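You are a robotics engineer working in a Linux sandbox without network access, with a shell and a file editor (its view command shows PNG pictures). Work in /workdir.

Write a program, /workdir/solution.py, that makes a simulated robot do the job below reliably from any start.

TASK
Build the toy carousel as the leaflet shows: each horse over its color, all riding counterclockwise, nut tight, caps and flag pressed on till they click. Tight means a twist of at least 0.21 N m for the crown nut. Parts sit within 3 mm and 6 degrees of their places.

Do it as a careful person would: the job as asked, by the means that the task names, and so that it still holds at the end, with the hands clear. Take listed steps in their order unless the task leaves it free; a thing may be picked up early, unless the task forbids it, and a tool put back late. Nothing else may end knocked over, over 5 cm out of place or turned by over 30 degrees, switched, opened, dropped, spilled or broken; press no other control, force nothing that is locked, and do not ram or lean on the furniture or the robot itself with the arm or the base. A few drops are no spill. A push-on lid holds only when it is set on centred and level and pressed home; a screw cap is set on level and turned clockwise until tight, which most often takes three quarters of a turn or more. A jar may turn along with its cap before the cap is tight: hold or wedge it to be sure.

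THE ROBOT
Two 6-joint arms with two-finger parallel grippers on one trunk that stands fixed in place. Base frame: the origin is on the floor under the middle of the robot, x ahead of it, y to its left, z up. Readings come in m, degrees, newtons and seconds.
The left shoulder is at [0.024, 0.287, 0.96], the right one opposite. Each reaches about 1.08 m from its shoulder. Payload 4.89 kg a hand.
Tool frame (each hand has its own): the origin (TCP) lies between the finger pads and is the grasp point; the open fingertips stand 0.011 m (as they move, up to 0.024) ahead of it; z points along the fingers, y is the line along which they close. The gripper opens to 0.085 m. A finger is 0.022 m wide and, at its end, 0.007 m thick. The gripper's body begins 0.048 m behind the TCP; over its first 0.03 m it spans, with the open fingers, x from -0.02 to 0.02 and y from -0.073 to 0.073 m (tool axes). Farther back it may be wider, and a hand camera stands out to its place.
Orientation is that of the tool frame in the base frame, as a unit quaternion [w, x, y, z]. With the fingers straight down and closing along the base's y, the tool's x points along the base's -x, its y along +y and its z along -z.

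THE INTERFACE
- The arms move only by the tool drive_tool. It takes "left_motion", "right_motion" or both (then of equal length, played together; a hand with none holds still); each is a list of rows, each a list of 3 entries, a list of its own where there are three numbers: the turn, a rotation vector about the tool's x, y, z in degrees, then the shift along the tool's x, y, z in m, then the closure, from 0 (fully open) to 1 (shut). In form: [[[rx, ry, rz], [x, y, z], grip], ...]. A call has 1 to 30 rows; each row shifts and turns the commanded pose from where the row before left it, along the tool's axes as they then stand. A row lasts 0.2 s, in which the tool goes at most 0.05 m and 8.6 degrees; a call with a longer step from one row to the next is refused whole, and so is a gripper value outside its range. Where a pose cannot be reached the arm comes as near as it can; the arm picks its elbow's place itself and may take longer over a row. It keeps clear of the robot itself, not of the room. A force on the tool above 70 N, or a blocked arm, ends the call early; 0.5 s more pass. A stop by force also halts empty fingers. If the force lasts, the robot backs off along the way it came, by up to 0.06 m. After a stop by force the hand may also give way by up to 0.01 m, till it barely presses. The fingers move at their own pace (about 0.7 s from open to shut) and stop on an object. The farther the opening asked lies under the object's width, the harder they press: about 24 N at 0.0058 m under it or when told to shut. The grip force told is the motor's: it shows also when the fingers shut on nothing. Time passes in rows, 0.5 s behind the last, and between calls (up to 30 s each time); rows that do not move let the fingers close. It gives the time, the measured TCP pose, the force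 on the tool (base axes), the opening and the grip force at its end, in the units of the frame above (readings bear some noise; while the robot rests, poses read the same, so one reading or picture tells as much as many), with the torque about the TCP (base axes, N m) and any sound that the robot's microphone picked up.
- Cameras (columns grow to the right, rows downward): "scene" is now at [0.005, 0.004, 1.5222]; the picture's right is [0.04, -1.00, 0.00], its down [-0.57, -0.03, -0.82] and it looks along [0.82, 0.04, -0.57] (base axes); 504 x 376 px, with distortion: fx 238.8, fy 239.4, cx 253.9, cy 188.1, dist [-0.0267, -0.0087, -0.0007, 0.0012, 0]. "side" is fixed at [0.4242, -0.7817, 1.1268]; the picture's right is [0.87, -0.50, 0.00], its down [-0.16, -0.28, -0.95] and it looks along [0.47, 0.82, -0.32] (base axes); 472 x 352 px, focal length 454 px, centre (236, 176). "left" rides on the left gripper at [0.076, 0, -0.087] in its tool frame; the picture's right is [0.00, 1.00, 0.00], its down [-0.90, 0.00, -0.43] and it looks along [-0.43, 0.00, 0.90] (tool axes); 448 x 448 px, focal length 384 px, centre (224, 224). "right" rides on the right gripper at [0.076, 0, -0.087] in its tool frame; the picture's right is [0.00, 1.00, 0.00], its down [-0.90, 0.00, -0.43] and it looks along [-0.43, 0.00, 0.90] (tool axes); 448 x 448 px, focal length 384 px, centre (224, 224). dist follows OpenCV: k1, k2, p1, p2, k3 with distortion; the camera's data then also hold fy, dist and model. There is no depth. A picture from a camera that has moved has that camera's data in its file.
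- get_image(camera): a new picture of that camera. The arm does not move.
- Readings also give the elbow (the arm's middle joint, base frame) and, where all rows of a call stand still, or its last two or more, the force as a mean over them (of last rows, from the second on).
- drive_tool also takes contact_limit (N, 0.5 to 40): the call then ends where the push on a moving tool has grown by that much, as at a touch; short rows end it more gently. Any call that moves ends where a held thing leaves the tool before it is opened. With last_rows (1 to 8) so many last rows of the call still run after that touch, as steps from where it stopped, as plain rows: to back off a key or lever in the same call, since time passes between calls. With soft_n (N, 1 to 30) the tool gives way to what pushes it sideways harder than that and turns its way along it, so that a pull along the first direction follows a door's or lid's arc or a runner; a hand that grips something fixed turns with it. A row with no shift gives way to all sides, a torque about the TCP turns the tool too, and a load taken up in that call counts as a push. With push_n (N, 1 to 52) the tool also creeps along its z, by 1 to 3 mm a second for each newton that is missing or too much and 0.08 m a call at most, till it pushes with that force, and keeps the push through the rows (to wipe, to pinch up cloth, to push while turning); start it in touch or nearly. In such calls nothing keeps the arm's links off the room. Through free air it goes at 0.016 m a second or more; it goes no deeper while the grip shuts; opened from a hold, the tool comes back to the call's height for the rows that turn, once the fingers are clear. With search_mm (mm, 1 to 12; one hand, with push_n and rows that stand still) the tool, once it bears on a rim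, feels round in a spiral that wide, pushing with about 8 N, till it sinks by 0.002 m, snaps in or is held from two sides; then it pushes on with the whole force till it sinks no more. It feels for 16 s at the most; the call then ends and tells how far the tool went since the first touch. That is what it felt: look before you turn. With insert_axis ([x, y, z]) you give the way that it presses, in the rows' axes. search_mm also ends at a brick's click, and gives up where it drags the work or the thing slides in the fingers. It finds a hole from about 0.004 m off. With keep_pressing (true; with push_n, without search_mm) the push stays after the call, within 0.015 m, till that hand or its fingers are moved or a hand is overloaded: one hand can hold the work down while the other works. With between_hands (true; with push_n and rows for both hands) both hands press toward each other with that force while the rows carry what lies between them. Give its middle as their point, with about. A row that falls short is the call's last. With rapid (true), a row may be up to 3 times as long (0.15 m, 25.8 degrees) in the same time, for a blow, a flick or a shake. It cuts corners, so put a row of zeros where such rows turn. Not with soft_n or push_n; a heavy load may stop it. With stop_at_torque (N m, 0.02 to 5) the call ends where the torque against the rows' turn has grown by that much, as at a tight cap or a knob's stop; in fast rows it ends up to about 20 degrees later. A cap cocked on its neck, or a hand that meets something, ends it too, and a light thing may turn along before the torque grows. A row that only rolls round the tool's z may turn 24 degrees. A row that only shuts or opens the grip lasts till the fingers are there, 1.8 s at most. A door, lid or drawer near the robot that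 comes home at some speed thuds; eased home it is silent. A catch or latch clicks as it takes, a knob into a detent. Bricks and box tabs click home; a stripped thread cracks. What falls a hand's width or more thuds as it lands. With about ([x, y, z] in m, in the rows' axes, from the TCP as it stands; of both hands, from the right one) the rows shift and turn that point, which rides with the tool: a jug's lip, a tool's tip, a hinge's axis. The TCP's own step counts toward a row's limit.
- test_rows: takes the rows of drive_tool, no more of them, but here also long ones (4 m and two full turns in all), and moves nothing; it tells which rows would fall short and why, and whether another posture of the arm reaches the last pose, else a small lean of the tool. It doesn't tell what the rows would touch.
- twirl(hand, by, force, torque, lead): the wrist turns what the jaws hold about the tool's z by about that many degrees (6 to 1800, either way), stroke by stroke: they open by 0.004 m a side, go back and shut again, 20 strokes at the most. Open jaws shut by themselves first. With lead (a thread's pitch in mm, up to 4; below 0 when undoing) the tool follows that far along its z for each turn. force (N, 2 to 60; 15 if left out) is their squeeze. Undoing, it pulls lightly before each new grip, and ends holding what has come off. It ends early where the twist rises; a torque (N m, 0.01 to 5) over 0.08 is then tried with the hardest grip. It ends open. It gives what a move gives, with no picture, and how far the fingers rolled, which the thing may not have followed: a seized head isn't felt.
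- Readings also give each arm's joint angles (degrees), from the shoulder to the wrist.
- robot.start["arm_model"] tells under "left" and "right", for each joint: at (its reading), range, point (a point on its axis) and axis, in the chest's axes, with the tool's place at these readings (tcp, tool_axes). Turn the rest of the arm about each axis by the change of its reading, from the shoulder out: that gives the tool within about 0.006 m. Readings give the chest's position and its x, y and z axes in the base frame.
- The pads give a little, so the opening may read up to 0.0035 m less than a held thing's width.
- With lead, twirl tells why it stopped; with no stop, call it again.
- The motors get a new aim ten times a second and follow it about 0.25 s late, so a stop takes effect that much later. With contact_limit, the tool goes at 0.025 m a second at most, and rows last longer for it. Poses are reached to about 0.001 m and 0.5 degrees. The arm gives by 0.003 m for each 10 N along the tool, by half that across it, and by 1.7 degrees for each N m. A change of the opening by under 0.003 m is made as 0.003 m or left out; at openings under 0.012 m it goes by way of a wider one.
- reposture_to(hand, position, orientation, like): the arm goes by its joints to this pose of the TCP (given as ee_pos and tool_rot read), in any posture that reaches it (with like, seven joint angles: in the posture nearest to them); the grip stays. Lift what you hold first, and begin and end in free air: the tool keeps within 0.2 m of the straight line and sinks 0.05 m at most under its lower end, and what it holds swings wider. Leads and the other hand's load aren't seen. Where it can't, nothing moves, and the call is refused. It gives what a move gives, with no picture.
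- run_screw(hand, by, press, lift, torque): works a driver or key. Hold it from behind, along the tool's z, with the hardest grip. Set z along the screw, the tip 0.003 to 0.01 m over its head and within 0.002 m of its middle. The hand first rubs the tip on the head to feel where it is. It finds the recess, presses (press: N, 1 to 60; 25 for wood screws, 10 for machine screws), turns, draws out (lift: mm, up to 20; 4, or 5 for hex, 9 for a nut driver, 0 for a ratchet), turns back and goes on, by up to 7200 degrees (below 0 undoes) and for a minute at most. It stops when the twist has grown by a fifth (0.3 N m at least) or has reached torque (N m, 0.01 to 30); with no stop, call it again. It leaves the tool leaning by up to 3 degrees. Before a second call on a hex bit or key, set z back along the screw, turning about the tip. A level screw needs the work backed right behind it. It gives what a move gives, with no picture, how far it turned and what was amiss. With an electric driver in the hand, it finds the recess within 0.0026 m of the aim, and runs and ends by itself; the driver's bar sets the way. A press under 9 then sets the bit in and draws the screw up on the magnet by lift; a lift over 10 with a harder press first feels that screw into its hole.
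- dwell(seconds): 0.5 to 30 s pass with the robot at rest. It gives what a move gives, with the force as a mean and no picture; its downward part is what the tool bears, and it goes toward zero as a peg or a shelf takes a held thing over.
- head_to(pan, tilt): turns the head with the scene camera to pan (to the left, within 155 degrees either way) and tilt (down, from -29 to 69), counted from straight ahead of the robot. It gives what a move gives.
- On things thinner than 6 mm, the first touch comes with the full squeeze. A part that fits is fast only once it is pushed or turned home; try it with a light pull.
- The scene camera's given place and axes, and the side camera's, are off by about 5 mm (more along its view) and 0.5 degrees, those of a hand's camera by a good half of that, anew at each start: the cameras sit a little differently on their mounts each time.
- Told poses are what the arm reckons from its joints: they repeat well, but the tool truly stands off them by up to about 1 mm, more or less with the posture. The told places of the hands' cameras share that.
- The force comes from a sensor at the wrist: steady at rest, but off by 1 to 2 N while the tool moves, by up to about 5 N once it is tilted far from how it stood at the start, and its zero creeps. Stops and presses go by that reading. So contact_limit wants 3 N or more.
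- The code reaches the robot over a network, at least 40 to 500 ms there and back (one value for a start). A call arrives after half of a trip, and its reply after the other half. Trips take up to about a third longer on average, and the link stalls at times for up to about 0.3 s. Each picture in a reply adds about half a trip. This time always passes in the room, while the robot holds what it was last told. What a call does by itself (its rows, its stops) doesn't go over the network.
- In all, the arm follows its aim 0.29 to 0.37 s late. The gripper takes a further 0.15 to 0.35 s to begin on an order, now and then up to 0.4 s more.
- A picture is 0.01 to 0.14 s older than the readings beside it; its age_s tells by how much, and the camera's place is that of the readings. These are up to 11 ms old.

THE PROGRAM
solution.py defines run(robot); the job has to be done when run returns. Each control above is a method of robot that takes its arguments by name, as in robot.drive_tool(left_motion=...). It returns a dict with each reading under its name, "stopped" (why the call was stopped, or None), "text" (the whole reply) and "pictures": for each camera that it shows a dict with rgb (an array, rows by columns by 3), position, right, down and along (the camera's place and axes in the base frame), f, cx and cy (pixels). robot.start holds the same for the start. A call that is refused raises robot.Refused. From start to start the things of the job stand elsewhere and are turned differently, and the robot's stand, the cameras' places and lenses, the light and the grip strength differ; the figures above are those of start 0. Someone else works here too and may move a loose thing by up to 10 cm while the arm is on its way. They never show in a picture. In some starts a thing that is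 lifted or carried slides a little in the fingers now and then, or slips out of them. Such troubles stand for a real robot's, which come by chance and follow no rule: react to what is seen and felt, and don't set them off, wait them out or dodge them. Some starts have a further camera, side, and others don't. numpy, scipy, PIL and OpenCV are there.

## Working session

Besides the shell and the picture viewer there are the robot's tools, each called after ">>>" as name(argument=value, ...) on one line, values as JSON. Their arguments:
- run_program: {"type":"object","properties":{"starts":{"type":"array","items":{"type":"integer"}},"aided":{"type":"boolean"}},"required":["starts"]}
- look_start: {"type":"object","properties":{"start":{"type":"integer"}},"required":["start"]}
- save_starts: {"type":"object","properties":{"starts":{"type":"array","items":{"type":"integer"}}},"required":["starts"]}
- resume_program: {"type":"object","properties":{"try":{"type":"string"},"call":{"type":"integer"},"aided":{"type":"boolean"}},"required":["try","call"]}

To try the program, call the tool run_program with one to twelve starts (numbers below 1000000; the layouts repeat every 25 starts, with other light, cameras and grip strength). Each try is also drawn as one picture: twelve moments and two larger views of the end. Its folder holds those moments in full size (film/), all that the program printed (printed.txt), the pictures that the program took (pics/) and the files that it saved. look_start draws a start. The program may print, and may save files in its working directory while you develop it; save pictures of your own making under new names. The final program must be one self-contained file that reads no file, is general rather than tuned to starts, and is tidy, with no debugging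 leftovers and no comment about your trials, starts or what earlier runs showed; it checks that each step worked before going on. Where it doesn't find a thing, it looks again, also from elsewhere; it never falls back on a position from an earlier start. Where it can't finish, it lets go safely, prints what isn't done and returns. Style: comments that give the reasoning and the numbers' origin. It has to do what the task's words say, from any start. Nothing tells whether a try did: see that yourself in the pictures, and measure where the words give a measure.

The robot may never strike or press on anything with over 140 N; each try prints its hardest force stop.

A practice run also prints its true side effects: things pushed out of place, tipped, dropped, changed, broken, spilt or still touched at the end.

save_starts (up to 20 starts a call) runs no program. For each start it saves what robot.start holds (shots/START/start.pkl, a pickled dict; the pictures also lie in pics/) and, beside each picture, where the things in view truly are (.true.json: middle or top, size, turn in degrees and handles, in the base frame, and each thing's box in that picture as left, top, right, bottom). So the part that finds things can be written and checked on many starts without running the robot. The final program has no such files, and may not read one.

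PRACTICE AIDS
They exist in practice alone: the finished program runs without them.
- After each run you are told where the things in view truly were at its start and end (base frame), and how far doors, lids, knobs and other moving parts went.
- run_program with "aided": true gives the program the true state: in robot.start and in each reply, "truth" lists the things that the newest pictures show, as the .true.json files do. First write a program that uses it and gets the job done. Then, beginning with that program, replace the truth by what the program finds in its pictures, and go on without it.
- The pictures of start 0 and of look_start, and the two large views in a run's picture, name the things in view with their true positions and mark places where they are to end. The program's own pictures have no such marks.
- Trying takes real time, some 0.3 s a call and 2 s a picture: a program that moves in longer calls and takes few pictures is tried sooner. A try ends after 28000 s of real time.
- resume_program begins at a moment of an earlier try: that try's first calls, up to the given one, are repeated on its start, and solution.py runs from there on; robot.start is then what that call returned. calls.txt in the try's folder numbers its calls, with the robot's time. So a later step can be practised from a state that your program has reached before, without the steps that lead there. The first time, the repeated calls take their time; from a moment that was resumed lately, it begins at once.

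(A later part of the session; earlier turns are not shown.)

```bash
cd /workdir; cat src/d_sight.py; cat dev/hook.py; cat tmp/dat.py
```

```text
# ---------------------------------------------------------------------------------------
# Seeing: the hand cameras' pictures are compared with the parts' shapes.
# ---------------------------------------------------------------------------------------

# Colours are taken as logarithms of their ratio to the table's, which cancels a camera's
# cast. Each has: red less green, blue less green, the spread of that away from grey and
# across, and the least and most brightness. Shine and blur make a colour paler.
PALETTE = {
    'table': (0.00, 0.00, 0.030, 0.030, -1.0, 0.35),
    'white': (0.09, 0.05, 0.040, 0.045, -0.8, 0.60),
    'wood': (0.30, -0.27, 0.080, 0.045, -0.9, 0.30),
    'yellow': (0.30, -0.90, 0.270, 0.120, -1.6, 0.50),
    'red': (0.98, 0.04, 0.270, 0.110, -1.6, 0.35),
    'pink': (0.54, 0.32, 0.140, 0.070, -1.3, 0.50),
    'blue': (-0.35, 0.61, 0.220, 0.090, -1.6, 0.35),
    'green': (-0.62, -0.36, 0.230, 0.080, -1.6, 0.20),
    'dark': (0.22, -0.08, 0.220, 0.180, -4.0, -0.65),
}
GREY = np.array([0.08, 0.07])
SHOWS_AS = {'': ('table',), 'gold': ('yellow',), 'cream': ('white',), 'brown': ('dark',),
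            'finger': ('dark',), 'stripes': ('red', 'white'), **{c: (c,) for c in PALETTE}}


def shows_as(colours):
    """For each of the kit's colours, a row that marks its entries of the palette."""
    names, index = np.unique(colours, return_inverse=True)
    rows = [[c in SHOWS_AS[name] for c in PALETTE] for name in names]
    return np.array(rows, np.float32).reshape(-1, len(PALETTE))[index]


def nudged(T, step, pivot):
    """T turned by step[:3] (degrees) about the pivot, and shifted by step[3:] (mm)."""
    return pose(step[:3], pivot + step[3:] * MM) @ moved(T, -pivot)


def freedom(turn, place, axes=np.eye(3)):
    """How far a pose may be off: turns (degrees) and shifts (mm) along the given axes."""
    return np.kron(np.eye(2), axes) * np.r_[turn, place]


def solve(misses, x, scale, weight):
    """Gauss-Newton steps that make misses(x) (pixels) small. Those far over scale count
    little, and x is in units of its own uncertainty, so zero is its best prior guess."""
    for _ in range(4):
        miss = misses(x)
        slope = np.array([misses(x + step) - miss for step in np.eye(len(x)) * 1e-3]) / 1e-3
        trust = weight / (1 + (miss / scale) ** 2) / scale ** 2
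        x = x - np.linalg.solve(slope * trust @ slope.T + np.eye(len(x)), slope * trust @ miss + x)
    return x


class Eye:
    """A hand's camera: where it is told to sit on the tool, how far it truly is off that,
    and in which colour it shows the table."""

    def __init__(self):
        self.error, self.table_colour = shift(), None
        self.mount, self.count = np.zeros((4, 4)), 0

    def note(self, tool, camera):
        """The tool's readings are noisier than the camera's, so the mount is a mean."""
        self.count += 1
        self.mount += (inv(tool) @ camera - self.mount) / self.count
        self.mount[:3, :3] = Rotation.from_matrix(self.mount[:3, :3]).as_matrix()

    def learn_table(self, rgb):
        """In a picture from over the table, its hue is the commonest among the bright ones."""
        rgb = cv2.GaussianBlur(rgb, (0, 0), 1.5).reshape(-1, 3)
        rgb = rgb[rgb.max(1) > 70]
        hue = np.log((rgb[:, ::2] + 6) / (rgb[:, 1:2] + 6))
        counts, steps, _ = np.histogram2d(*hue.T, bins=100, range=[(-0.5, 0.5)] * 2)
        peak = np.unravel_index(cv2.GaussianBlur(counts, (0, 0), 1).argmax(), counts.shape)
        self.table_colour = rgb[norm(hue - steps[list(peak)] - 0.005) < 0.03].mean(0)


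class View:
    """A picture from a hand's camera."""

    def __init__(self, picture, eye, opening):
        self.eye, self.rgb = eye, np.asarray(picture['rgb'], np.float32)
        self.focal = picture['f']
        self.centre = np.array([picture['cx'], picture['cy']]) - 0.5   # to pixel middles
        self.size = np.array(self.rgb.shape[1::-1])
        axes = np.transpose([picture['right'], picture['down'], picture['along']])
        self.told = pose(Rotation.from_matrix(axes).as_rotvec(degrees=True), picture['position'])
        self.fingers = finger_shape(opening)

    @property
    def camera(self):
        return self.told @ self.eye.error

    @property
    def tool(self):
        return self.told @ inv(self.eye.mount)

    @cached_property
    def odds(self):
        """For each pixel, how likely it is to show each colour of the palette."""
        q = np.log((cv2.GaussianBlur(self.rgb, (0, 0), 0.7) + 6) / (self.eye.table_colour + 6))
        hue, light = q[..., ::2] - q[..., 1:2], q.max(-1)
        odds = []
        for u, v, along, across, least, most in PALETTE.values():
            way, off = unit((u, v) - GREY), hue - (u, v)
            miss = ((off @ way / along) ** 2 + (off @ (-way[1], way[0]) / across) ** 2
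                    + ((light - np.clip(light, least, most)) / 0.08) ** 2)
            odds.append((1 + miss / 8) ** -5 / (along * across) ** 0.5)
        odds = np.stack(odds, -1)
        return (odds / (odds.sum(-1, keepdims=True) + 1e-3)).astype(np.float32)

    def project(self, points, camera=None):
        camera = self.camera if camera is None else camera
        seen = (points - camera[:3, 3]) @ camera[:3, :3]
        return seen[..., :2] / np.maximum(seen[..., 2:], 1e-3) * self.focal + self.centre

    def rays(self, pixels):
        flat = (pixels - self.centre) / self.focal
        return unit(np.concatenate([flat, np.ones_like(flat[..., :1])], -1)) @ self.camera[:3, :3].T

    def on_level(self, pixels, height):
        """Where the pixels' rays come down to that height."""
        rays, start = self.rays(pixels), self.camera[:3, 3]
        return start + rays * (height - start[2]) / np.minimum(rays[..., 2:], -1e-3)

    def inside(self, pixels, margin=0):
        return ((pixels >= margin) & (pixels <= self.size - 1 - margin)).all(-1)

    def sample(self, image, pixels):
        """The image's values at pixels (n x m x 2)."""
        return np.stack([cv2.remap(np.ascontiguousarray(image[..., k]), pixels.astype(np.float32),
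                                   None, cv2.INTER_LINEAR, borderMode=cv2.BORDER_REPLICATE)
                         for k in range(image.shape[-1])], -1)

    def trace(self, pixels, bodies):
        found = trace(self.camera[:3, 3], self.rays(pixels.reshape(-1, 2)), bodies)
        return [values.reshape(pixels.shape[:-1]) for values in found]

    def shows(self, part):
        """Whether some of the part may be in the picture."""
        depth = (part.middle() - self.camera[:3, 3]) @ self.camera[:3, 2]
        return depth > 0.02 and self.inside(self.project(part.middle()),
                                            -part.shape.radius * self.focal / depth)


class Outline:
    """The edges of a shape at the pose T that should show in a view, and where each truly
    lies within reach (pixels) of there."""

    def __init__(self, view, shape, T, others, reach):
        self.view = view
        eye = put(inv(T), view.camera[None, :3, 3])[0]
        spacing = max(3.5 * norm(eye - shape.middle) / view.focal, shape.radius / 35)
        points, ways = map(np.vstack, zip(*[s.edges(eye, spacing) for s in shape.solids]))
        pixels = view.project(put(T, points))
        normals = unit(view.project(put(T, points + ways * 1e-4)) - pixels)[:, ::-1] * (1, -1)
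        # An edge counts if it parts two colours, each 2.5 pixels wide, with nothing before it.
        probes = pixels[:, None] + np.array([-2.5, -0.4, 0.4, 2.5])[:, None] * normals[:, None]
        own, depth = view.trace(probes, [(shape, T)])
        behind, beyond = view.trace(probes, [*others, (view.fingers, view.tool)])
        colour, distance = np.where(depth < beyond, own, behind), norm(points - eye)
        real = ((own[:, 1] != own[:, 2]) & (colour[:, 0] == colour[:, 1])
                & (colour[:, 2] == colour[:, 3]) & (depth[:, 1:3].min(1) > distance - 6 * MM))
        sides = shows_as(colour[:, 1]), shows_as(colour[:, 2])
        real &= (sides[0] * sides[1]).sum(1) == 0
        keep = real & (beyond.min(1) > distance - 3 * MM) & view.inside(pixels, 4)
        self.share = keep.sum() / max(real.sum(), 1)
        self.points, self.normals, self.expected = points[keep], normals[keep], pixels[keep]
        self.found, self.ground = self.expected, 0.0
        self.contrast = self.clear = np.zeros(keep.sum())
        if keep.any():
            self.measure([side[keep] for side in sides], depth[keep, 1:3] < np.inf, reach)

    def measure(self, sides, own, reach):
        """Along each normal, the place where the one colour gives way to the other; then,
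        close by, the steepest change, which blur doesn't shift."""
        steps = np.arange(-2 * int(reach + 4), 2 * int(reach + 4) + 1) / 2
        line = self.expected[:, None] + steps[:, None] * self.normals[:, None]
        odds, rgb = self.view.sample(self.view.odds, line), self.view.sample(self.view.rgb, line)
        # The part's own colour is sure; what lies behind it may be unknown.
        weights = (own + 0.4) / (own + 0.4).sum(1, keepdims=True)
        lead = np.einsum('nsc,nc->ns', odds, sides[0] * weights[:, :1] - sides[1] * weights[:, 1:])
        # A hole shows by being darker than its rim, also in the hand's deep shadow.
        lead += 0.6 * np.log(rgb.max(-1) + 6) * (sides[1] - sides[0])[:, -1:]
        drop = -gaussian_filter1d(lead, 3.0, axis=1, order=1, mode='nearest') * 3.0 * 2.507
        rows = np.arange(len(drop))
        at = np.argmax(drop * (abs(steps) <= reach) * (1 - 0.3 * abs(steps) / reach), axis=1)
        at = np.clip(at, 5, len(steps) - 6)
        change = unit(rgb[rows, at + 5] - rgb[rows, at - 5])
        slope = gaussian_filter1d(np.einsum('nsc,nc->ns', rgb, change), 1.6, axis=1, order=1)
        peak = np.argmax(slope * (abs(steps - steps[at][:, None]) <= 2), axis=1)
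        peak = np.clip(peak, 1, len(steps) - 2)
        a, b, c = (slope[rows, peak + k] for k in (-1, 0, 1))
        offset = steps[peak] + np.clip((a - c) / np.minimum(a - 2 * b + c, -1e-6), -1, 1) / 4
        self.found = self.expected + offset[:, None] * self.normals
        self.contrast = np.minimum(drop[rows, at], 1)
        self.clear = np.clip(self.contrast / 0.25 - 0.6, 0, 1)
        # How much of the table that should lie round the part is there.
        bare = np.r_[odds[sides[0][:, 0] > 0, 0, 0], odds[sides[1][:, 0] > 0, -1, 0]]
        self.ground = (bare.sum() + 2) / (len(bare) + 2)

    def misses(self, T, camera=None):
        pixels = self.view.project(put(T, self.points), camera)
        return ((pixels - self.found) * self.normals).sum(1)

    def weights(self):
        """Neighbouring edge points err alike: together they count as 25 at the most."""
        return self.clear * min(1, 25 / max(self.clear.sum(), 1))

    def support(self, T):
        """The share of the edges that lie where the pose T puts them, and a finer measure,
        of places and colours, to choose between poses by."""
        miss, count = self.misses(T), max(len(self.points), 12)
        return (np.clip(2.5 - abs(miss), 0, 1) @ self.clear / count,
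                1 / (1 + miss ** 2) @ self.contrast / count)


class Fit:
    """A shape's pose, drawn onto its edges in some views, from the guess T and within free."""

    def __init__(self, views, shape, T, others, free, reach=10, pivot=None):
        def misses(x):
            return np.concatenate([o.misses(nudged(T, free @ x, pivot)) for o in outlines])

        pivot = put(T, shape.middle[None])[0] if pivot is None else pivot
        x, self.pose = np.zeros(free.shape[1]), T
        for wide in [r for r in (24, 16, 10, 6, 4, 2.5, 2.5) if r <= reach]:
            outlines = [Outline(view, shape, self.pose, others, wide) for view in views]
            x = solve(misses, x, max(wide / 4, 0.5), np.hstack([o.weights() for o in outlines]))
            self.pose = nudged(T, free @ x, pivot)
        counts = [len(o.points) + 1e-6 for o in outlines]
        self.support, self.agreement, self.ground = np.average(
            [(*o.support(self.pose), o.ground) for o in outlines], axis=0, weights=counts)
        self.share, self.count = max(o.share for o in outlines), sum(counts)


# The ways in which each kind of part lies still, as turns from upright; the usual one first.
UPRIGHT, LYING, INVERTED = (0, 0, 0), (0, 90, 0), (0, 180, 0)
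RESTS = {
    'deck': [pose(UPRIGHT)], 'rack': [pose(UPRIGHT)], 'canopy': [pose(UPRIGHT)],
    'column': [pose(UPRIGHT), pose(LYING)],
    'pole': [pose(LYING)],
    'horse': [pose(UPRIGHT), pose((90, 0, 0)), pose((-90, 0, 0))],
    'cap': [pose(UPRIGHT), pose(LYING), pose(INVERTED)],
    'nut': [pose(UPRIGHT), pose(LYING), pose(INVERTED)],
    'flag': [*(pose(LYING) @ spin(a) for a in (80, -80, 130, -130, 180)), pose(UPRIGHT)],
}


def set_down(shape, T, place):
    """The shape, turned as T is, with its middle over place and its lowest point on it."""
    T = moved(T, -T[:3, 3])
    lowest = put(T, shape.corners)[:, 2].min()
    return moved(T, place - np.r_[put(T, shape.middle[None])[0, :2], lowest])


def has_heading(part, T):
    """Whether turning the part about the vertical makes a difference."""
    return part.kind == 'deck' or not part.shape.is_round or abs(T[2, 2]) < 0.9


def slack(part, T, place=4.0, height=0.0):
    """What is uncertain in the pose T of a part that lies still."""
    free = freedom((0, 0, 8 * has_heading(part, T)), (place, place, height))
    if part.kind in ('flag', 'pole') and lean(T) > 20:
        free[:3, 0], free[:3, 1] = 20 * T[:3, 2], 2.5 * np.cross(T[:3, 2], UP)
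    return free


def stray_blobs(view, part, others, level):
    """The middles of patches in the part's colour that nothing known accounts for and that
    are big enough, largest first."""
    own = shows_as([part.colour])[0]
    mask = (view.odds @ own)[::2, ::2] > 0.55
    pixels = np.argwhere(mask)[:, ::-1] * 2.0
    for off in ((0, 0), (3, 3), (3, -3), (-3, 3), (-3, -3)):
        colour, _ = view.trace(pixels + off, [*others, (view.fingers, view.tool)])
        pixels = pixels[(colour != 'finger') & (shows_as(colour) @ own == 0)]
    mask = np.zeros(mask.shape, np.uint8)
    mask[tuple((pixels.T[::-1] / 2).astype(int))] = 1
    mask = cv2.morphologyEx(mask, cv2.MORPH_OPEN, np.ones((2, 2), np.uint8))
    _, _, stats, middles = cv2.connectedComponentsWithStats(mask)
    middles, area = middles[1:] * 2, stats[1:, 4] * 4
    size = part.shape.radius * view.focal / norm(view.on_level(middles, level) - view.camera[:3, 3])
    fits = (area > 0.04 * size ** 2) & (area < 6 * size ** 2) & (size > 7)
    return middles[fits][np.argsort(-area[fits])]


def guesses(view, part, others, blob, level, rests):
    """The likeliest poses on that level near a blob. Each way to lie and each heading is
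    drawn once and slid over the picture, to where its colours explain the most."""
    shape = part.shape
    distance = norm(view.on_level(blob, level + shape.heart[2]) - view.camera[:3, 3])
    radius = 1.2 * shape.radius * view.focal / distance
    step = max(radius / 22, 1)
    reach = round(radius / step) * step
    wide = grid(blob - 1.6 * reach, blob + 1.6 * reach, step)
    inner = grid(blob - reach, blob + reach, step)
    colour, depth = view.trace(wide, [*others, (view.fingers, view.tool)])
    odds = view.sample(view.odds, wide)
    known = (odds * shows_as(colour.ravel()).reshape(odds.shape)).sum(-1)
    seen = view.inside(wide) & (depth > distance - shape.radius / 2)
    gains = {c: np.float32(seen * (odds @ shows_as([c])[0] - known)) for c in set(shape.colours)}
    for rest in rests:
        found = []
        for heading in range(0, 360, 15) if has_heading(part, rest) else [0]:
            T = set_down(shape, spin(heading) @ rest, np.zeros(3))
            heart = put(T, shape.heart[None])[0]
            height = level + heart[2]
            T = moved(T, view.on_level(blob, height) - heart)
            drawn, _ = view.trace(inner, [(shape, T)])
            score = sum(cv2.matchTemplate(gain, np.float32(drawn == c), cv2.TM_CCORR)
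                        for c, gain in gains.items())
            by = wide[np.unravel_index(score.argmax(), score.shape)] - inner[0, 0]
            T = moved(T, view.on_level(blob + by, height) - view.on_level(blob, height))
            found.append((score.max() / max((drawn != '').sum(), 1), score.max(), T))
        found.sort(key=lambda f: -f[1])
        yield from (T for filled, _, T in found[:2 + 4 // len(rests)] if filled > 0.25)


def search(views, part, others, level, rests, height=0.0):
    """The part's fit, wherever in the first view it lies on that level (give or take height,
    in mm); None if it doesn't show. The deck is big enough to be told by a part of it."""
    support, shown = (0.45, 0.3) if part.kind == 'deck' else (0.55, 0.62)
    for blob in stray_blobs(views[0], part, others, level)[:6]:
        fits = [Fit(views, part.shape, T, others, slack(part, T, 4 + height, height),
                    16 if height else 6)
                for T in guesses(views[0], part, others, blob, level, rests)]
        fits = [f for f in fits
                if f.support > support and f.support * f.share > shown and f.ground > 0.45]
        if fits:
            return max(fits, key=lambda f: f.agreement)
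    return None


def calibrate(eye, views, T):
    """Finds the camera's error on its mount, and the deck's pose (guess: T), that agree with
    views from several sides. Gives that pose and the support in the worst view. The mount
    is said to be off by about 3 mm and 0.3 degrees."""
    def error(x):
        return pose(x[:3] * 0.3, x[3:6] * 3 * MM)

    def deck(x):
        return nudged(T, np.r_[0, 0, x[6] * 5, x[7:] * 10], T[:3, 3])

    def misses(x):
        return np.concatenate([o.misses(deck(x), o.view.told @ error(x)) for o in outlines])

    x = np.r_[turn_of(eye.error) / 0.3, eye.error[:3, 3] / (3 * MM), np.zeros(4)]
    for reach in (16, 10, 6, 4, 2.5, 2.5):
        outlines = [Outline(view, DECK, deck(x), [], reach) for view in views]
        x = solve(misses, x, max(reach / 4, 0.5), np.concatenate([o.weights() for o in outlines]))
        eye.error = error(x)
    return deck(x), min(o.support(deck(x))[0] for o in outlines)


# ---- DEV HOOK (not part of the final program) ----
import pickle, time as _time, copy as _copy
_print = print
np.set_printoptions(precision=1, suppress=True, linewidth=200)
_log = open('dev.txt', 'w'); _states = open('states.pkl', 'wb'); _G = dict(n=0, t=0, truth=None)
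def LOG(*a): _print('%6.1f' % _G['t'], *a, file=_log, flush=True)
def _wrap(cls, name, before=None, after=None):
    f = getattr(cls, name)
    def g(self, *a, **k):
        if before: before(self, *a, **k)
        t = _time.process_time(); r = f(self, *a, **k)
        if after: after(self, r, _time.process_time() - t, *a, **k)
        return r
    setattr(cls, name, g)
def _nm(p): return p.name + ('@' + p.disc if p.disc and p.kind != 'horse' else '')
def _true(p):
    c = [a for a in _G['truth'] or [] if p.kind in a['name'] and (p.kind not in ('horse', 'pole') or a['name'] == {'horse': 'carousel horse', 'pole': 'horse pole'}[p.kind])]
    if not c or p.pose is None: return ''
    a = min(c, key=lambda a: norm(np.array(a['centre']) - p.middle()))
    return ' E%s t%s' % ((p.middle() - a['centre']) / MM, a['tilt']) + (' y%.0f' % wrap(bearing(p.pose[:2, 0]) - a['yaw']) if p.kind in ('horse', 'deck') else '')
class _Robot:
    def __init__(s, r): s.r = r; s.start = r.start; s.Refused = r.Refused; s.calls = 0
    def __getattr__(s, name):
        def call(**k):
            r = getattr(s.r, name)(**k); s.calls += 1
            _G['t'] = r.get('time_s', _G['t'])
            if name == 'get_image': _G['truth'] = r.get('truth'); _G['pic'] = r['pictures'][k['camera']]
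            extra = [l for l in r['text'].split('\n') if not l.startswith(('left_', 'right_', 'time_s', 'chest', 'head pan')) and 'joints allow' not in l and 'as much as was asked' not in l and l.strip()]
            if name != 'get_image' and extra: LOG('   |', s.calls, name, ' / '.join(extra)[:400])
            return r
        return call
def _snap(self, view, dt, arm):
    _G['n'] += 1; w = self.world; p = dict(_G['pic']); p['png'] = cv2.imencode('.png', p.pop('rgb')[:, :, ::-1])[1]
    pickle.dump(dict(n=_G['n'], t=_G['t'], arm=arm.name, pic=p, truth=_G['truth'], eye=dict(arm.eye.__dict__), width=float(arm.read('gripper_width')), table=w.table,
                     load=arm.load and w.parts.index(arm.load), grasp=arm.grasp, parts=[dict(pose=q.pose, lost=q.lost, fallen=q.fallen, on=q.on and w.parts.index(q.on), disc=q.disc, fast=q.fast) for q in w.parts]), _states); _states.flush()
_wrap(Lookout, 'snap', after=_snap)
def _look0(self, arm, *c): _G['before'] = {p: p.pose for p in self.world.parts}; _G['grasp'] = arm.grasp
def _look(self, view, dt, arm, *c):
    out = []
    for p, f in view.fits.items():
        d = (p.middle() - put(_G['before'][p], p.shape.middle[None])[0]) / MM if p is not arm.load else (arm.grasp[:3, 3] - _G['grasp'][:3, 3]) / MM
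        out.append('%s%s s%.2f h%.2f n%d d%s l%.1f%s%s' % ('*' if p is arm.load else '', _nm(p), f.support, f.share, f.count, d, lean(p.pose), _true(p), ' LOST' if p.lost else ''))
    LOG('  look#%d' % _G['n'], arm.name[0], 'c%d' % self.robot.calls, '%.1fs' % dt, ' ; '.join(out))
_wrap(Lookout, 'look', _look0, _look)
_wrap(Lookout, 'found', after=lambda s, r, dt, p, T: LOG('  found#%d' % _G['n'], _nm(p), T[:3, 3] / MM, 'lean %.0f' % lean(T), _true(p)))
_wrap(Lookout, 'adjust', after=lambda s, r, dt, arm: LOG('adjust', arm.name, turn_of(arm.eye.error), arm.eye.error[:3, 3] / MM, s.world.deck.pose[:3, 3] / MM, _true(s.world.deck)))
_wrap(Lookout, 'find', lambda s, p: LOG('FIND', _nm(p)))
_wrap(Lookout, 'rod_top', after=lambda s, r, dt, v: LOG('    rod', (r - put(s.world.deck.pose, ROD_END.height * UP[None])[0]) / MM) if v and s.world.canopy.on and _G.get('rod') != _G['n'] and not _G.update(rod=_G['n']) else 0)
_wrap(Job, 'choose', after=lambda s, r, dt, k, l: LOG('PLAN', r[0].part.name, r[1], r[0].arm.name, 'cost %.1f' % r[0].cost, 'relay' * r[0].is_relay, 'tilt %.0f/%.0f' % (180 - lean(r[0].part.pose @ inv(r[0].grasp)), 180 - lean(r[0].to @ inv(r[0].grasp))), '%.1fs' % dt))
_wrap(Job, 'put_down', lambda s, a, to: LOG('  PUT DOWN', a.load.name, to[:3, 3] / MM)); _wrap(Job, 'true_up', after=lambda s, r, dt, k: LOG('TRUE UP', r)); _wrap(Job, 'pick', after=lambda s, r, dt, m: LOG('  picked w%.1f' % (m.arm.width / MM)))
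for _n in ('press', 'tighten'): _wrap(Job, _n, lambda s, p, n=_n: LOG(n.upper(), _nm(p)))
def _lower0(s, arm, seat, entry, tool): _G['low'] = (seat, entry, arm)
_wrap(Job, 'lower', _lower0, lambda s, r, *a: _G.update(low=None))
def _play(arm, r, dt, poses=(), rest=2, touch=None):
    if _G.get('low') and touch:
        seat, entry, _ = _G['low']; T = arm.measured() @ arm.grasp
        LOG('    down%d' % touch, 'touch' if r else 'free', 'h %.1f' % ((T[2, 3] - seat[2, 3]) / MM), 'xy-entry', (T[:2, 3] - entry[:2, 3]) / MM, 'xy-seat', (T[:2, 3] - seat[:2, 3]) / MM, 'F', arm.read('wrist_force'))
    elif _G.get('low') and len(poses) == 16:
        seat, entry, _ = _G['low']; T = arm.measured() @ arm.grasp; LOG('    wiggle h %.1f' % ((T[2, 3] - seat[2, 3]) / MM), 'F', arm.read('wrist_force'))
    elif rest == 3 or (touch and r): LOG('    push' if rest == 3 else '    touch', 'z %.1f' % (arm.measured()[2, 3] / MM), 'F', arm.read('wrist_force'))
_wrap(Arm, 'play', after=_play)
def print(*a, **k):
    _print(*a, **k)
    if 'file' not in k: LOG('PRINT', *a)
_run = run
def run(robot):
    _G['robot'] = r = _Robot(robot); _run(r); LOG('END cpu %.0f' % _time.process_time())
    for c in ('scene', 'side'):
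        try: t = robot.get_image(camera=c).get('truth'); pickle.dump(t, open(f'end_{c}.pkl', 'wb'))
        except Exception: pass
import pickle,sys,types,glob,time
sys.path.insert(0,'/workdir/tmp'); import lay
import numpy as np,cv2
SRC=sorted(glob.glob('/workdir/src/[a-y]_*.py'))
open('/workdir/tmp/all_src.py','w').write(''.join(open(f).read() for f in SRC))
exec(compile(open('/workdir/tmp/all_src.py').read(),'/workdir/tmp/all_src.py','exec'))
np.set_printoptions(precision=2,suppress=True,linewidth=170)
def load(s,run='009'):
    L=pickle.load(open(f'/workdir/runs/{run}_start{s}/log.pkl','rb'))
    eyes={h:Eye() for h in('left','right')}
    for e in L:
        p=e['pic']; p['rgb']=cv2.imdecode(p['png'],1)[:,:,::-1]; e['view']=v=View(p,eyes[e['arm']],e['width']); v.eye.note(e['tool'],v.told)
    for h in eyes:
        eyes[h].learn_table([e for e in L if e['arm']==h][1]['view'].rgb)
    return L,eyes
def montage(ims,cols,out='/workdir/tmp/a.png',scale=1,rot=True):
    ims=[np.clip(i,0,255).astype(np.uint8) for i in ims]; ims=[np.dstack([i]*3) if i.ndim==2 else i for i in ims]
    ims=[cv2.resize(i[::-1,::-1,::-1] if rot else i[:,:,::-1],None,fx=scale,fy=scale,interpolation=cv2.INTER_AREA if scale<1 else cv2.INTER_CUBIC) for i in ims]
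    while len(ims)%cols: ims.append(np.zeros_like(ims[0]))
    cv2.imwrite(out,np.vstack([np.hstack(ims[i:i+cols]) for i in range(0,len(ims),cols)]))
RGB=dict(table=(150,190,150),white=(255,255,255),wood=(190,140,80),yellow=(255,230,0),red=(220,0,0),pink=(255,120,200),blue=(0,60,255),green=(0,130,0),dark=(40,40,40))
def labelled(v):
    return v.odds@np.array([RGB[c] for c in PALETTE],float)+(1-v.odds.sum(-1))[...,None]*(0,255,255)
def drawn(v,shape,T,others=(),size=400,pad=14):
    o=Outline(v,shape,T,list(others),2.5); c=v.project(put(T,shape.corners)); lo,hi=np.maximum(c.min(0),0)-pad,np.minimum(c.max(0),447)+pad; m=(lo+hi)/2; k=size/(hi-lo).max()
    A=np.array([[k,0,size/2-k*m[0]],[0,k,size/2-k*m[1]]]); im=cv2.warpAffine(v.rgb,A,(size,size),flags=cv2.INTER_CUBIC).clip(0,255).astype(np.uint8)
    for p,f,w in zip(o.expected,o.found,o.clear):
        p=(p*k+A[:,2]); f=f*k+A[:,2]; good=w>0.5 and norm(p-f)<1.5*k
        cv2.circle(im,tuple((p*16).astype(int)),20,(0,255,255) if good else (255,0,255),-1,cv2.LINE_AA,4)
    return im
def states(run):
    f=open(glob.glob(f'/workdir/runs/*{run}')[-1]+'/states.pkl','rb'); S={}
    while True:
        try: s=pickle.load(f)
        except Exception: return S
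        S[s['n']]=s
def restore(s):
    """-> world, lookout, arm, view as they were before that look"""
    r=lay.robot(0); w=Planner(r); lo=Lookout(r,w); arm=w.arms[s['arm']=='right']; arm.eye.__dict__.update(s['eye']); w.table=s['table']
    for p,d in zip(w.parts,s['parts']):
        p.__dict__.update(d); p.on=None if d['on'] is None else w.parts[d['on']]
    if s['load'] is not None: arm.load=w.parts[s['load']]; arm.grasp=s['grasp']
    p=dict(s['pic']); p['rgb']=cv2.imdecode(p['png'],1)[:,:,::-1]; v=View(p,arm.eye,s['width']); arm.aim=v.tool; lo.snap=lambda arm:v
    return w,lo,arm,v
```

```bash
cd /workdir/runs/012_start28; grep -v "  found" dev.txt | grep -n "PRINT\|PLAN\|PRESS\|FIND\|TRUE" | cut -c1-150
```

```text
3:  93.8 PLAN column None left cost 1.3  tilt 22/22 0.2s
13: 153.9 PLAN pole yellow right cost 0.9  tilt 15/15 0.8s
42: 315.6 PLAN pole green left cost 2.5  tilt 30/30 0.7s
114: 716.7 PRINT Trouble: the pole does not go on
139: 852.3 FIND pole@green
141: 872.3 PLAN pole green right cost 3.5  tilt 22/22 0.6s
148: 909.7 PLAN pole blue right cost 0.3  tilt 0/0 0.4s
155: 941.8 PLAN pole white right cost 0.9  tilt 8/7 0.3s
162: 974.6 PLAN pole pink left cost 7.5  tilt 47/45 0.1s
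172:1024.7 PLAN yellow horse yellow right cost 5.0  tilt 15/15 0.2s
180:1068.5 PLAN blue horse blue left cost 3.2  tilt 15/15 0.5s
194:1145.1 PLAN white horse white right cost 4.0  tilt 15/15 0.3s
203:1197.6 PLAN pink horse pink left cost 4.0  tilt 0/0 0.5s
212:1245.9 PLAN green horse green right cost 7.8 relay tilt 0/0 6.0s
218:1283.5 PLAN green horse green left cost 3.4  tilt 0/0 0.3s
226:1329.0 TRUE UP True
227:1329.0 PLAN cap yellow left cost 2.1  tilt 0/0 2.3s
266:1530.1 PRINT Trouble: the cap does not go on
270:1543.1 PLAN cap yellow left cost 2.1  tilt 0/0 2.3s
278:1577.9 PRESS cap@yellow
290:1609.3 PRINT Trouble: the cap did not click
291:1609.3 PRESS cap@yellow
299:1626.9 PLAN cap green left cost 2.1  tilt 8/7 1.6s
310:1676.8 PRESS cap@green
317:1695.3 PLAN cap blue right cost 1.8  tilt 0/0 1.2s
361:1909.6 PRINT Trouble: the cap does not go on
365:1920.2 PLAN cap blue right cost 2.1  tilt 0/0 1.4s
378:1978.7 PRESS cap@blue
386:2006.4 PLAN cap white left cost 2.1  tilt 0/0 1.1s
395:2042.6 PRESS cap@white
402:2061.4 PLAN cap pink right cost 2.7  tilt 8/8 0.5s
409:2094.5 PRESS cap@pink
411:2112.2 PRINT Trouble: the cap was not felt
412:2112.2 PRESS cap@pink
415:2120.8 PRINT Trouble: the cap was not felt
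416:2120.8 PRESS cap@pink
418:2129.2 PRINT Trouble: the cap was not felt
419:2129.2 PRESS cap@pink
421:2137.8 PRINT Trouble: the cap was not felt
422:2137.8 PRESS cap@pink
424:2146.5 PRINT Trouble: the cap was not felt
425:2146.5 PRINT Giving up: the cap was not felt
426:2151.6 PRINT Not done: cap (1 of 5).
427:2151.6 PRINT Not done: canopy (1 of 1).
428:2151.6 PRINT Not done: nut (1 of 1).
429:2151.6 PRINT Not done: flag (1 of 1).
```

```bash
cd /workdir/runs/012_start28; grep -v "  found" dev.txt | sed -n '13,75p' | sed 's/ t[0-9]*//g; s/  */ /g' | cut -c1-230
```

```text
 153.9 PLAN pole yellow right cost 0.9 ilt 15/15 0.8s
 168.4 look#25 r c67 0.2s pole s0.99 h1.00 n88 d[-0.3 -0. 0.1] l0.6 E[-0.3 -1.1 -0. ]
 175.9 picked w8.1
 179.9 look#26 r c72 0.3s *pole@yellow s0.95 h0.94 n105 d[-1.8 -0.7 0.5] l1.2 E[ 0.8 -0.6 -0.2] ; deck s1.00 h0.25 n82 d[ 0.8 -0.5 -1.2] l0.0 E[ 0.3 -0.4 -0.3] y-0
 182.9 look#27 r c74 0.3s *pole@yellow s0.89 h0.94 n87 d[-0.1 0.1 -0.2] l0.3 E[ 1. -0.9 0.6] ; deck s0.96 h0.23 n72 d[-0.2 -0.1 0.3] l0.0 E[ 0. -0.6 0. ] y-0
 187.8 down4ouch h 19.8 xy-entry [-0. 0.] xy-seat [-0. 0.] F [0.2 0.3 1. ]
 192.3 wiggle h 19.8 F [1.1 0.2 3.3]
 199.1 down4ouch h 19.8 xy-entry [-0.6 0.4] xy-seat [-0.6 0.4] F [0.4 0.6 0.2]
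 203.7 wiggle h 19.8 F [0.8 0.4 3. ]
 210.6 down4ouch h 19.9 xy-entry [ 0.8 -0.7] xy-seat [ 0.8 -0.7] F [0.3 0.1 0.4]
 215.2 wiggle h 19.9 F [-0.5 0.3 2.9]
 222.1 down4ouch h 19.7 xy-entry [0.8 1.4] xy-seat [0.8 1.4] F [0. 0.1 0.7]
 226.7 wiggle h 19.6 F [ 0.7 -0.6 2.8]
 233.5 down4ouch h 19.8 xy-entry [ 0.1 -1.2] xy-seat [ 0.1 -1.2] F [0.3 0.3 0.4]
 238.2 wiggle h 19.8 F [0.1 0.1 3.6]
 245.0 down4ouch h 19.5 xy-entry [1.5 0.9] xy-seat [1.5 0.9] F [ 0.2 -0.4 0.5]
 249.6 wiggle h 19.6 F [0.2 0.5 2.7]
 256.6 down4ouch h 19.6 xy-entry [-0.7 0.4] xy-seat [-0.7 0.4] F [0.5 0. 0.4]
 261.2 wiggle h 19.6 F [0.6 0.8 2.9]
 267.8 down4ouch h 19.5 xy-entry [ 1.9 -0.8] xy-seat [ 1.9 -0.8] F [0.4 0.1 0.9]
 272.5 wiggle h 19.5 F [1.1 0.1 2.9]
 279.3 down4ouch h 19.6 xy-entry [-0.7 1.5] xy-seat [-0.7 1.5] F [0.7 0. 0.2]
 284.0 wiggle h 19.5 F [1.4 0.3 2.9]
 290.7 down4ouch h 19.5 xy-entry [ 0.2 -2.3] xy-seat [ 0.2 -2.3] F [ 0.2 -0.2 0.9]
 295.4 wiggle h 19.5 F [0. 0. 2.7]
 302.8 look#28 r c127 0.2s *pole@yellow s0.92 h1.00 n97 d[ 4.7 -0.3 -2.5] l2.2 E[ 0.3 -1.1 0.6] ; deck s0.99 h0.26 n82 d[ 0.2 -0.2 -0.2] l0.0 E[ 0.2 -0.7 -0.2] y-0
 305.8 look#29 r c129 0.2s *pole@yellow s0.89 h0.99 n90 d[ 0.2 -0.1 -0.1] l0.1 E[ 0.3 -1. 1.2] ; deck s0.93 h0.22 n67 d[-0.1 0.2 0.2] l0.0 E[ 0.1 -0.5 -0. ] y-0
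 312.1 down4ouch h 0.9 xy-entry [ 0.3 -0.7] xy-seat [ 0.3 -0.7] F [0.3 0.6 0.5]
 315.6 look#30 r c134 0.2s deck s1.00 h0.21 n65 d[ 0.2 -0.2 -0.3] l0.0 E[ 0.3 -0.7 -0.3] y-0 ; pole@yellow s0.99 h1.00 n71 d[-0.6 -0.5 -0.4] l1.2 E[ 0.1 -1.4 0.7]
 315.6 PLAN pole green left cost 2.5 ilt 30/30 0.7s
 331.0 look#31 l c138 0.1s pole s0.96 h1.00 n107 d[0.1 0.1 0.3] l0.3 E[ 0.5 -1.1 0.2]
 338.5 picked w8.1
 342.6 look#32 l c143 0.3s *pole@green s0.94 h0.97 n122 d[-2.4 0.5 2.2] l2.5 E[ 1.9 -2.4 -0.7] ; deck s1.00 h0.29 n99 d[-0.7 0.5 1.2] l0.0 E[-0.4 -0.2 0.9] y-0
 345.3 look#33 l c145 0.3s *pole@green s0.94 h0.97 n122 d[-0.9 -0. 0.1] l1.3 E[ 1.5 -1.7 -0.6] ; deck s0.99 h0.31 n98 d[-0.2 0.1 0.2] l0.0 E[-0.6 -0.2 1. ] y-0
 347.9 look#34 l c147 0.2s *pole@green s0.93 h0.98 n122 d[-0.6 0. -0.1] l1.1 E[ 1.1 -2.1 -0.4] ; deck s1.00 h0.30 n96 d[-0.2 0. -0.1] l0.0 E[-0.8 -0.2 0.9] y-0
 352.7 down4ouch h 18.6 xy-entry [0.7 0.5] xy-seat [0.7 0.5] F [ 0.5 -1.1 1.9]
 357.3 wiggle h 18.5 F [1.1 0. 4.3]
 364.1 down4ouch h 18.5 xy-entry [-0.1 1. ] xy-seat [-0.1 1. ] F [ 0.2 -1. 0.8]
 368.7 wiggle h 18.5 F [ 1.4 -0.8 5. ]
 375.4 down4ouch h 18.5 xy-entry [ 1.2 -0.3] xy-seat [ 1.2 -0.3] F [ 0.7 -1.1 1.3]
 380.1 wiggle h 18.5 F [ 0.9 -1.2 3.2]
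 386.7 down4ouch h 18.6 xy-entry [-0.1 1.5] xy-seat [-0.1 1.5] F [ 0.4 -1. 1.3]
 391.3 wiggle h 18.6 F [ 0.4 -0.7 3.9]
 398.1 down4ouch h 18.6 xy-entry [-0.5 -0.9] xy-seat [-0.5 -0.9] F [ 1. -0.5 0.7]
 402.8 wiggle h 18.5 F [ 1.6 -1.2 4.7]
 409.8 down4ouch h 18.6 xy-entry [1.4 1.1] xy-seat [1.4 1.1] F [ 0.7 -1.3 0.9]
 414.5 wiggle h 18.5 F [ 1.2 -0.7 4.4]
 421.4 down4ouch h 18.4 xy-entry [-1.5 0.7] xy-seat [-1.5 0.7] F [ 0.1 -0.6 0.6]
 426.0 wiggle h 18.4 F [ 0.5 -1.3 4.5]
 432.7 down4ouch h 18.6 xy-entry [ 1.5 -0.8] xy-seat [ 1.5 -0.8] F [ 0.3 -0.4 1.5]
 437.4 wiggle h 18.5 F [-0.2 -0.2 4.4]
 444.1 down4ouch h 18.3 xy-entry [-1.2 1.9] xy-seat [-1.2 1.9] F [ 0.7 -0.8 0.8]
 448.7 wiggle h 18.3 F [ 1.7 -0.7 4.5]
 455.5 down4ouch h 18.1 xy-entry [-0.8 -1.5] xy-seat [-0.8 -1.5] F [ 1.2 -0.2 1.1]
 460.1 wiggle h 18.1 F [ 2. -1.6 4.1]
 467.7 look#35 l c200 0.3s *pole@green s0.93 h0.98 n121 d[ 4.4 -0.1 -3.5] l2.1 E[ 1. -1.5 0. ] ; deck s0.98 h0.30 n99 d[ 0.1 -0. -0.1] l0.0 E[ 0.3 -0.2 0.9] y-0
 470.2 look#36 l c202 0.3s *pole@green s0.92 h0.98 n122 d[ 0. 0. -0.1] l0.4 E[ 0.8 -1.4 0.4] ; deck s1.00 h0.29 n95 d[0.1 0.1 0.1] l0.0 E[ 0.4 -0.1 0.9] y-0
 473.2 look#37 l c204 0.2s *pole@green s0.93 h0.98 n121 d[-0.6 0.1 0.2] l1.1 E[ 0.7 -1.2 0.8] ; deck s1.00 h0.30 n95 d[-0.1 0.1 -0. ] l0.0 E[0.3 0.1 0.9] y-0
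 475.6 look#38 l c206 0.2s *pole@green s0.94 h0.98 n123 d[-0.2 -0. -0.2] l0.5 E[ 0.9 -1.2 1.4] ; deck s0.97 h0.30 n94 d[ 0.2 -0.5 0.1] l0.0 E[ 0.4 -0.5 1. ] y-0
 480.1 down4ouch h 19.7 xy-entry [-0.4 0.3] xy-seat [-0.4 0.3] F [ 0.8 -1.7 1.5]
 484.8 wiggle h 19.6 F [ 1. -1.4 3.2]
 491.5 down4ouch h 19.6 xy-entry [-0.7 0.1] xy-seat [-0.7 0.1] F [ 1.1 -0.8 1.3]
 496.1 wiggle h 19.5 F [ 2.5 -0.8 3.4]
```

```bash
cd /workdir; ls; ls runs | tr '\n' ' '; grep -l "search_mm" -r runs/*/calls.txt dev tmp/*.py 2>/dev/null | head -20; head -c 600 runs/012_start28/calls.txt
```

```text
build.sh
dev
dev.sh
pics
runs
shots
solution.py
src
src_v0
start0
tmp
004_start0 005_start20 006_start20 007_start20 008_start20 009_start25 009_start26 009_start27 009_start28 009_start29 009_start30 009_start31 009_start32 009_start33 009_start34 009_start35 009_start36 010_start0 011_start25 012_start27 012_start28 dev/e3.py
1 3.3 s drive_tool
2 5.5 s drive_tool
3 5.9 s get_image
4 10.4 s drive_tool
5 10.9 s get_image
6 14.2 s drive_tool
7 14.6 s get_image
8 17.8 s drive_tool
9 18.2 s get_image
10 22.4 s drive_tool
11 22.9 s get_image
12 26.4 s drive_tool
13 26.8 s get_image
14 30.2 s drive_tool
15 30.8 s get_image
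16 33.6 s drive_tool
17 34.0 s get_image
18 37.1 s drive_tool
19 37.5 s get_image
20 47.8 s drive_tool
21 51.7 s drive_tool
22 52.1 s get_image
23 57.2 s drive_tool
24 57.7 s get_image
25 61.8 s drive_tool
26 62.2 s get_image
27 65.9 s drive_tool
28 66.5 s get_image
29 70.3 s drive_tool
30 70.8 s get_im
```

```bash
cd /workdir/runs/012_start28; grep -v "  found" dev.txt | sed -n '113,171p' | grep -v "wiggle" | sed 's/ t[0-9][0-9]*//g; s/  */ /g' | cut -c1-200
```

```text
 716.7 PRINT Trouble: the pole does not go on
 720.6 look#41 l c314 0.1s *pole@green s0.89 h0.97 n127 d[ 6.3 -0.1 -5.9] l4.2 E[-1.2 0.4 2.1]
 725.6 down4 touch h 20.2 xy-entry [ 0.7 -0.1] xy-seat [ 0.7 -0.1] F [ 0.7 -1.1 1.4]
 737.0 down4 touch h 20.4 xy-entry [-0.1 0.6] xy-seat [-0.1 0.6] F [ 1.3 -1.7 1.5]
 748.5 down4 touch h 20.2 xy-entry [ 1. -0.5] xy-seat [ 1. -0.5] F [ 0.7 -1.2 1.9]
 759.9 down4 touch h 19.9 xy-entry [0.5 1.5] xy-seat [0.5 1.5] F [ 1. -1.5 1.2]
 771.5 down4 touch h 20.1 xy-entry [-0.2 -1.1] xy-seat [-0.2 -1.1] F [ 0.9 -1.2 1.5]
 782.9 down4 touch h 19.8 xy-entry [1.4 1.1] xy-seat [1.4 1.1] F [ 1. -1. 1.4]
 794.4 down4 touch h 19.8 xy-entry [-0.8 0.6] xy-seat [-0.8 0.6] F [ 0.8 -0.8 0.9]
 805.9 down4 touch h 19.4 xy-entry [2.4 0.1] xy-seat [2.4 0.1] F [ 1.2 -1.1 1.2]
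 817.4 down4 touch h 19.4 xy-entry [-0.1 2.6] xy-seat [-0.1 2.6] F [ 0.6 -1.1 2. ]
 828.7 down4 touch h 19.2 xy-entry [ 0.7 -0.9] xy-seat [ 0.7 -0.9] F [ 1.2 -1.5 1.3]
 839.0 PUT DOWN pole [660. 220. 740.3]
 844.7 look#42 l c367 0.2s *pole@green s0.93 h0.90 n130 d[ 3.7 -0. -2.6] l2.1 E[-1.2 -0.8 1.7] ; deck s1.00 h0.49 n166 d[ 0.2 -0.1 -0.4] l0.0 E[ 0.6 -0.1 0.7] y-0
 850.7 touch z 847.0 F [ 1.6 -1.3 0.7]
 852.3 FIND pole@green
 859.7 look#43 l c374 0.2s deck s1.00 h0.95 n240 d[-0.7 0.2 -0.1] l0.0 E[-0.1 0. 0.6] y-0
 872.3 PLAN pole green right cost 3.5 tilt 22/22 0.6s
 884.1 look#47 r c384 0.1s pole s1.00 h1.00 n94 d[-0.5 0.5 0. ] l0.8 E[ 0.2 -1.5 -0. ]
 891.6 picked w8.1
 896.4 look#48 r c389 0.2s *pole@green s0.91 h0.83 n115 d[-1.1 -1.1 0.7] l0.9 E[ 1.9 -1.3 -0. ] ; deck s1.00 h0.25 n80 d[ 1.2 -0.7 -0.9] l0.0 E[ 1.1 -0.7 -0.3] y-0
 899.1 look#49 r c391 0.2s *pole@green s0.92 h0.83 n115 d[-0.6 0.1 0.4] l0.6 E[ 1.5 -1. -0.2] ; deck s0.98 h0.22 n69 d[ 0.1 0. -0.2] l0.0 E[ 1.2 -0.7 -0.5] y-0
 906.0 down4 free h -0.4 xy-entry [0.5 0.7] xy-seat [0.5 0.7] F [-1. -0.3 2.7]
 909.7 look#50 r c396 0.2s deck s1.00 h0.22 n66 d[-0. -0.1 0.1] l0.0 E[ 1.2 -0.8 -0.4] y-0 ; pole@green s0.93 h1.00 n104 d[-0.3 -0.4 0.1] l0.6 E[ 1.3 -1. -0.5]
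 909.7 PLAN pole blue right cost 0.3 tilt 0/0 0.4s
 916.4 look#51 r c399 0.2s pole s0.99 h1.00 n76 d[-0.3 0.1 0. ] l0.5 E[ 0.7 -1.5 -0. ]
 923.9 picked w8.1
 928.3 look#52 r c404 0.4s *pole@blue s0.56 h0.79 n89 d[-1.2 -0.5 2. ] l0.3 E[ 1.2 -0.3 -1.8] ; deck s0.95 h0.77 n188 d[-0.3 0.3 0.2] l0.0 E[ 0.8 -0.5 -0.3] y-0
 931.3 look#53 r c406 0.5s *pole@blue s0.60 h0.76 n86 d[ 0.7 -0.2 -0.8] l0.5 E[ 1.1 -1. -0.9] ; deck s0.96 h0.70 n160 d[ 0.1 -0.1 -0.1] l0.0 E[ 0.9 -0.6 -0.4] y-0
 938.2 down4 touch h -1.1 xy-entry [ 0.6 -0.1] xy-seat [ 0.6 -0.1] F [-0.1 0.7 0.1]
 941.8 look#54 r c411 0.3s deck s0.99 h0.78 n189 d[ 0.3 -0.1 0.1] l0.0 E[ 1.2 -0.7 -0.2] y-0 ; pole@blue s0.90 h0.98 n82 d[ 0.3 -0.2 0.1] l0.1 E[ 1. -0.6 -1.1]
 941.8 PLAN pole white right cost 0.9 tilt 8/7 0.3s
 947.5 look#55 r c414 0.2s pole s1.00 h1.00 n78 d[-0.4 -0.1 0. ] l0.6 E[-0. -0.9 -0. ]
 955.0 picked w8.1
 961.0 look#56 r c419 0.5s *pole@white s0.68 h0.80 n109 d[-0.8 -1.2 0.1] l0.5 E[ 1.3 -0.8 0.1] ; deck s1.00 h0.40 n122 d[-0.1 -0. -0.2] l0.0 E[ 1.1 -0.7 -0.5] y-0 ; pole@green s0.97 h1.00 n109 d[ 1.3 
 964.0 look#57 r c421 0.4s *pole@white s0.69 h0.80 n105 d[-0.3 -0.2 0.5] l0.2 E[ 1.3 -0.5 -1.1] ; deck s0.98 h0.38 n107 d[-0.1 0.2 0.1] l0.0 E[ 1. -0.5 -0.4] y-0
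 971.1 down4 touch h -0.4 xy-entry [ 0.7 -0.6] xy-seat [ 0.7 -0.6] F [-0.1 0.7 0. ]
 974.6 look#58 r c426 0.3s deck s1.00 h0.39 n114 d[-0. -0. -0.1] l0.0 E[ 1. -0.5 -0.5] y-0 ; pole@white s0.93 h1.00 n90 d[ 0.2 -0.2 -0. ] l0.3 E[ 0.3 -0.5 -0.6] ; nut s0.23 h0.50 n8 d[0. 0. 0.] l0.0
 974.6 PLAN pole pink left cost 7.5 tilt 47/45 0.1s
 989.1 look#59 l c430 0.2s deck s1.00 h0.10 n18 d[0. 0. 0.] l0.0 E[ 1. -0.5 -0.5] y-0 ; pole@green s0.98 h0.88 n139 d[-0.9 1.6 0. ] l92.3 E[ 0.4 -0.5 1.7]
 994.6 touch z 768.0 F [-2.6 1. 0.9]
 996.5 picked w14.8
1004.2 look#60 l c435 0.3s *pole@pink s0.90 h0.77 n113 d[-1.8 0.2 -0.5] l1.7 E[-0.8 0. 3.3] ; deck s0.98 h0.73 n207 d[-0.7 0.4 1.5] l0.0 E[ 0.3 -0.2 1. ] y-0
1007.0 look#61 l c437 0.3s *pole@pink s0.87 h0.74 n112 d[-0.1 0. 0. ] l1.1 E[-1.6 0.3 3.3] ; deck s0.99 h0.78 n218 d[-0.2 0.2 -0.2] l0.0 E[0.1 0.1 0.9] y-0
1011.6 down4 touch h 19.5 xy-entry [ 0.5 -0.1] xy-seat [ 0.5 -0.1] F [ 1.2 -2. 1.1]
1021.2 down4 touch h 1.8 xy-entry [0.6 0. ] xy-seat [0.6 0. ] F [ 1.6 -2.3 1. ]
1024.7 look#62 l c445 0.3s deck s0.99 h0.74 n208 d[ 0.2 -0.3 -0.2] l0.0 E[ 0.3 -0.2 0.7] y-0 ; pole@pink s0.88 h1.00 n133 d[ 0.5 -0.3 -0.4] l0.4 E[-0.3 -0.5 2.4]
```

```bash
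cd /workdir; grep -n "search_mm" -B6 -A6 dev/e3.py | cut -c1-200 | head -70; grep -il "spiral\|felt\|feel" runs/*/printed.txt; grep -ih "spiral\|feel" runs/00*/printed.txt | cut -c1-400 | head
```

```text
28-        x.move('right',P+Z*0.08,R,grip=0.65,still=2); x.move('right',P+Z*0.03,R,still=2); x.move('right',P,R,still=2); x.move('right',P,R,still=2)
29-        x.setgrip('right',1); still(x,'right',3)
30-        rel(x,'right',[0,0,0.005],still=3); rel(x,'right',[0,0,0.05],step=0.01,still=3); x.pic('right',f'pole_hold{ang:.0f}')
31-        x.move('right',Hh+Z*0.91,R,still=2); x.move('right',Hh+Z*0.883,R,still=3); x.move('right',Hh+Z*0.883,R,still=2); x.pic('right',f'pole_over{ang:.0f}')
32-        rel(x,'right',[0,0,-0.035],step=0.002,contact_limit=4); still(x,'right',3)
33-        if x.pose('right')[0][2]>0.87:
34:            x.drive('right',[[[0,0,0],[0,0,0],1.]]*5,push_n=15,search_mm=5,insert_axis=(-R.T@Z).tolist()); x.show('right','search'); x.extra()
35-        for k in range(3): rel(x,'right',[0,0,-0.002],still=3)
36-        x.pic('right',f'pole_in{ang:.0f}')
37-        if off==0:
38-            for k in range(4): rel(x,'right',[0,0,0.003],still=3)
39-            rel(x,'right',[0,0,-0.035],step=0.002,contact_limit=15); still(x,'right',3)
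40-        x.setgrip('right',0.65); rel(x,'right',[0,0,0.08])
runs/012_start28/printed.txt
```

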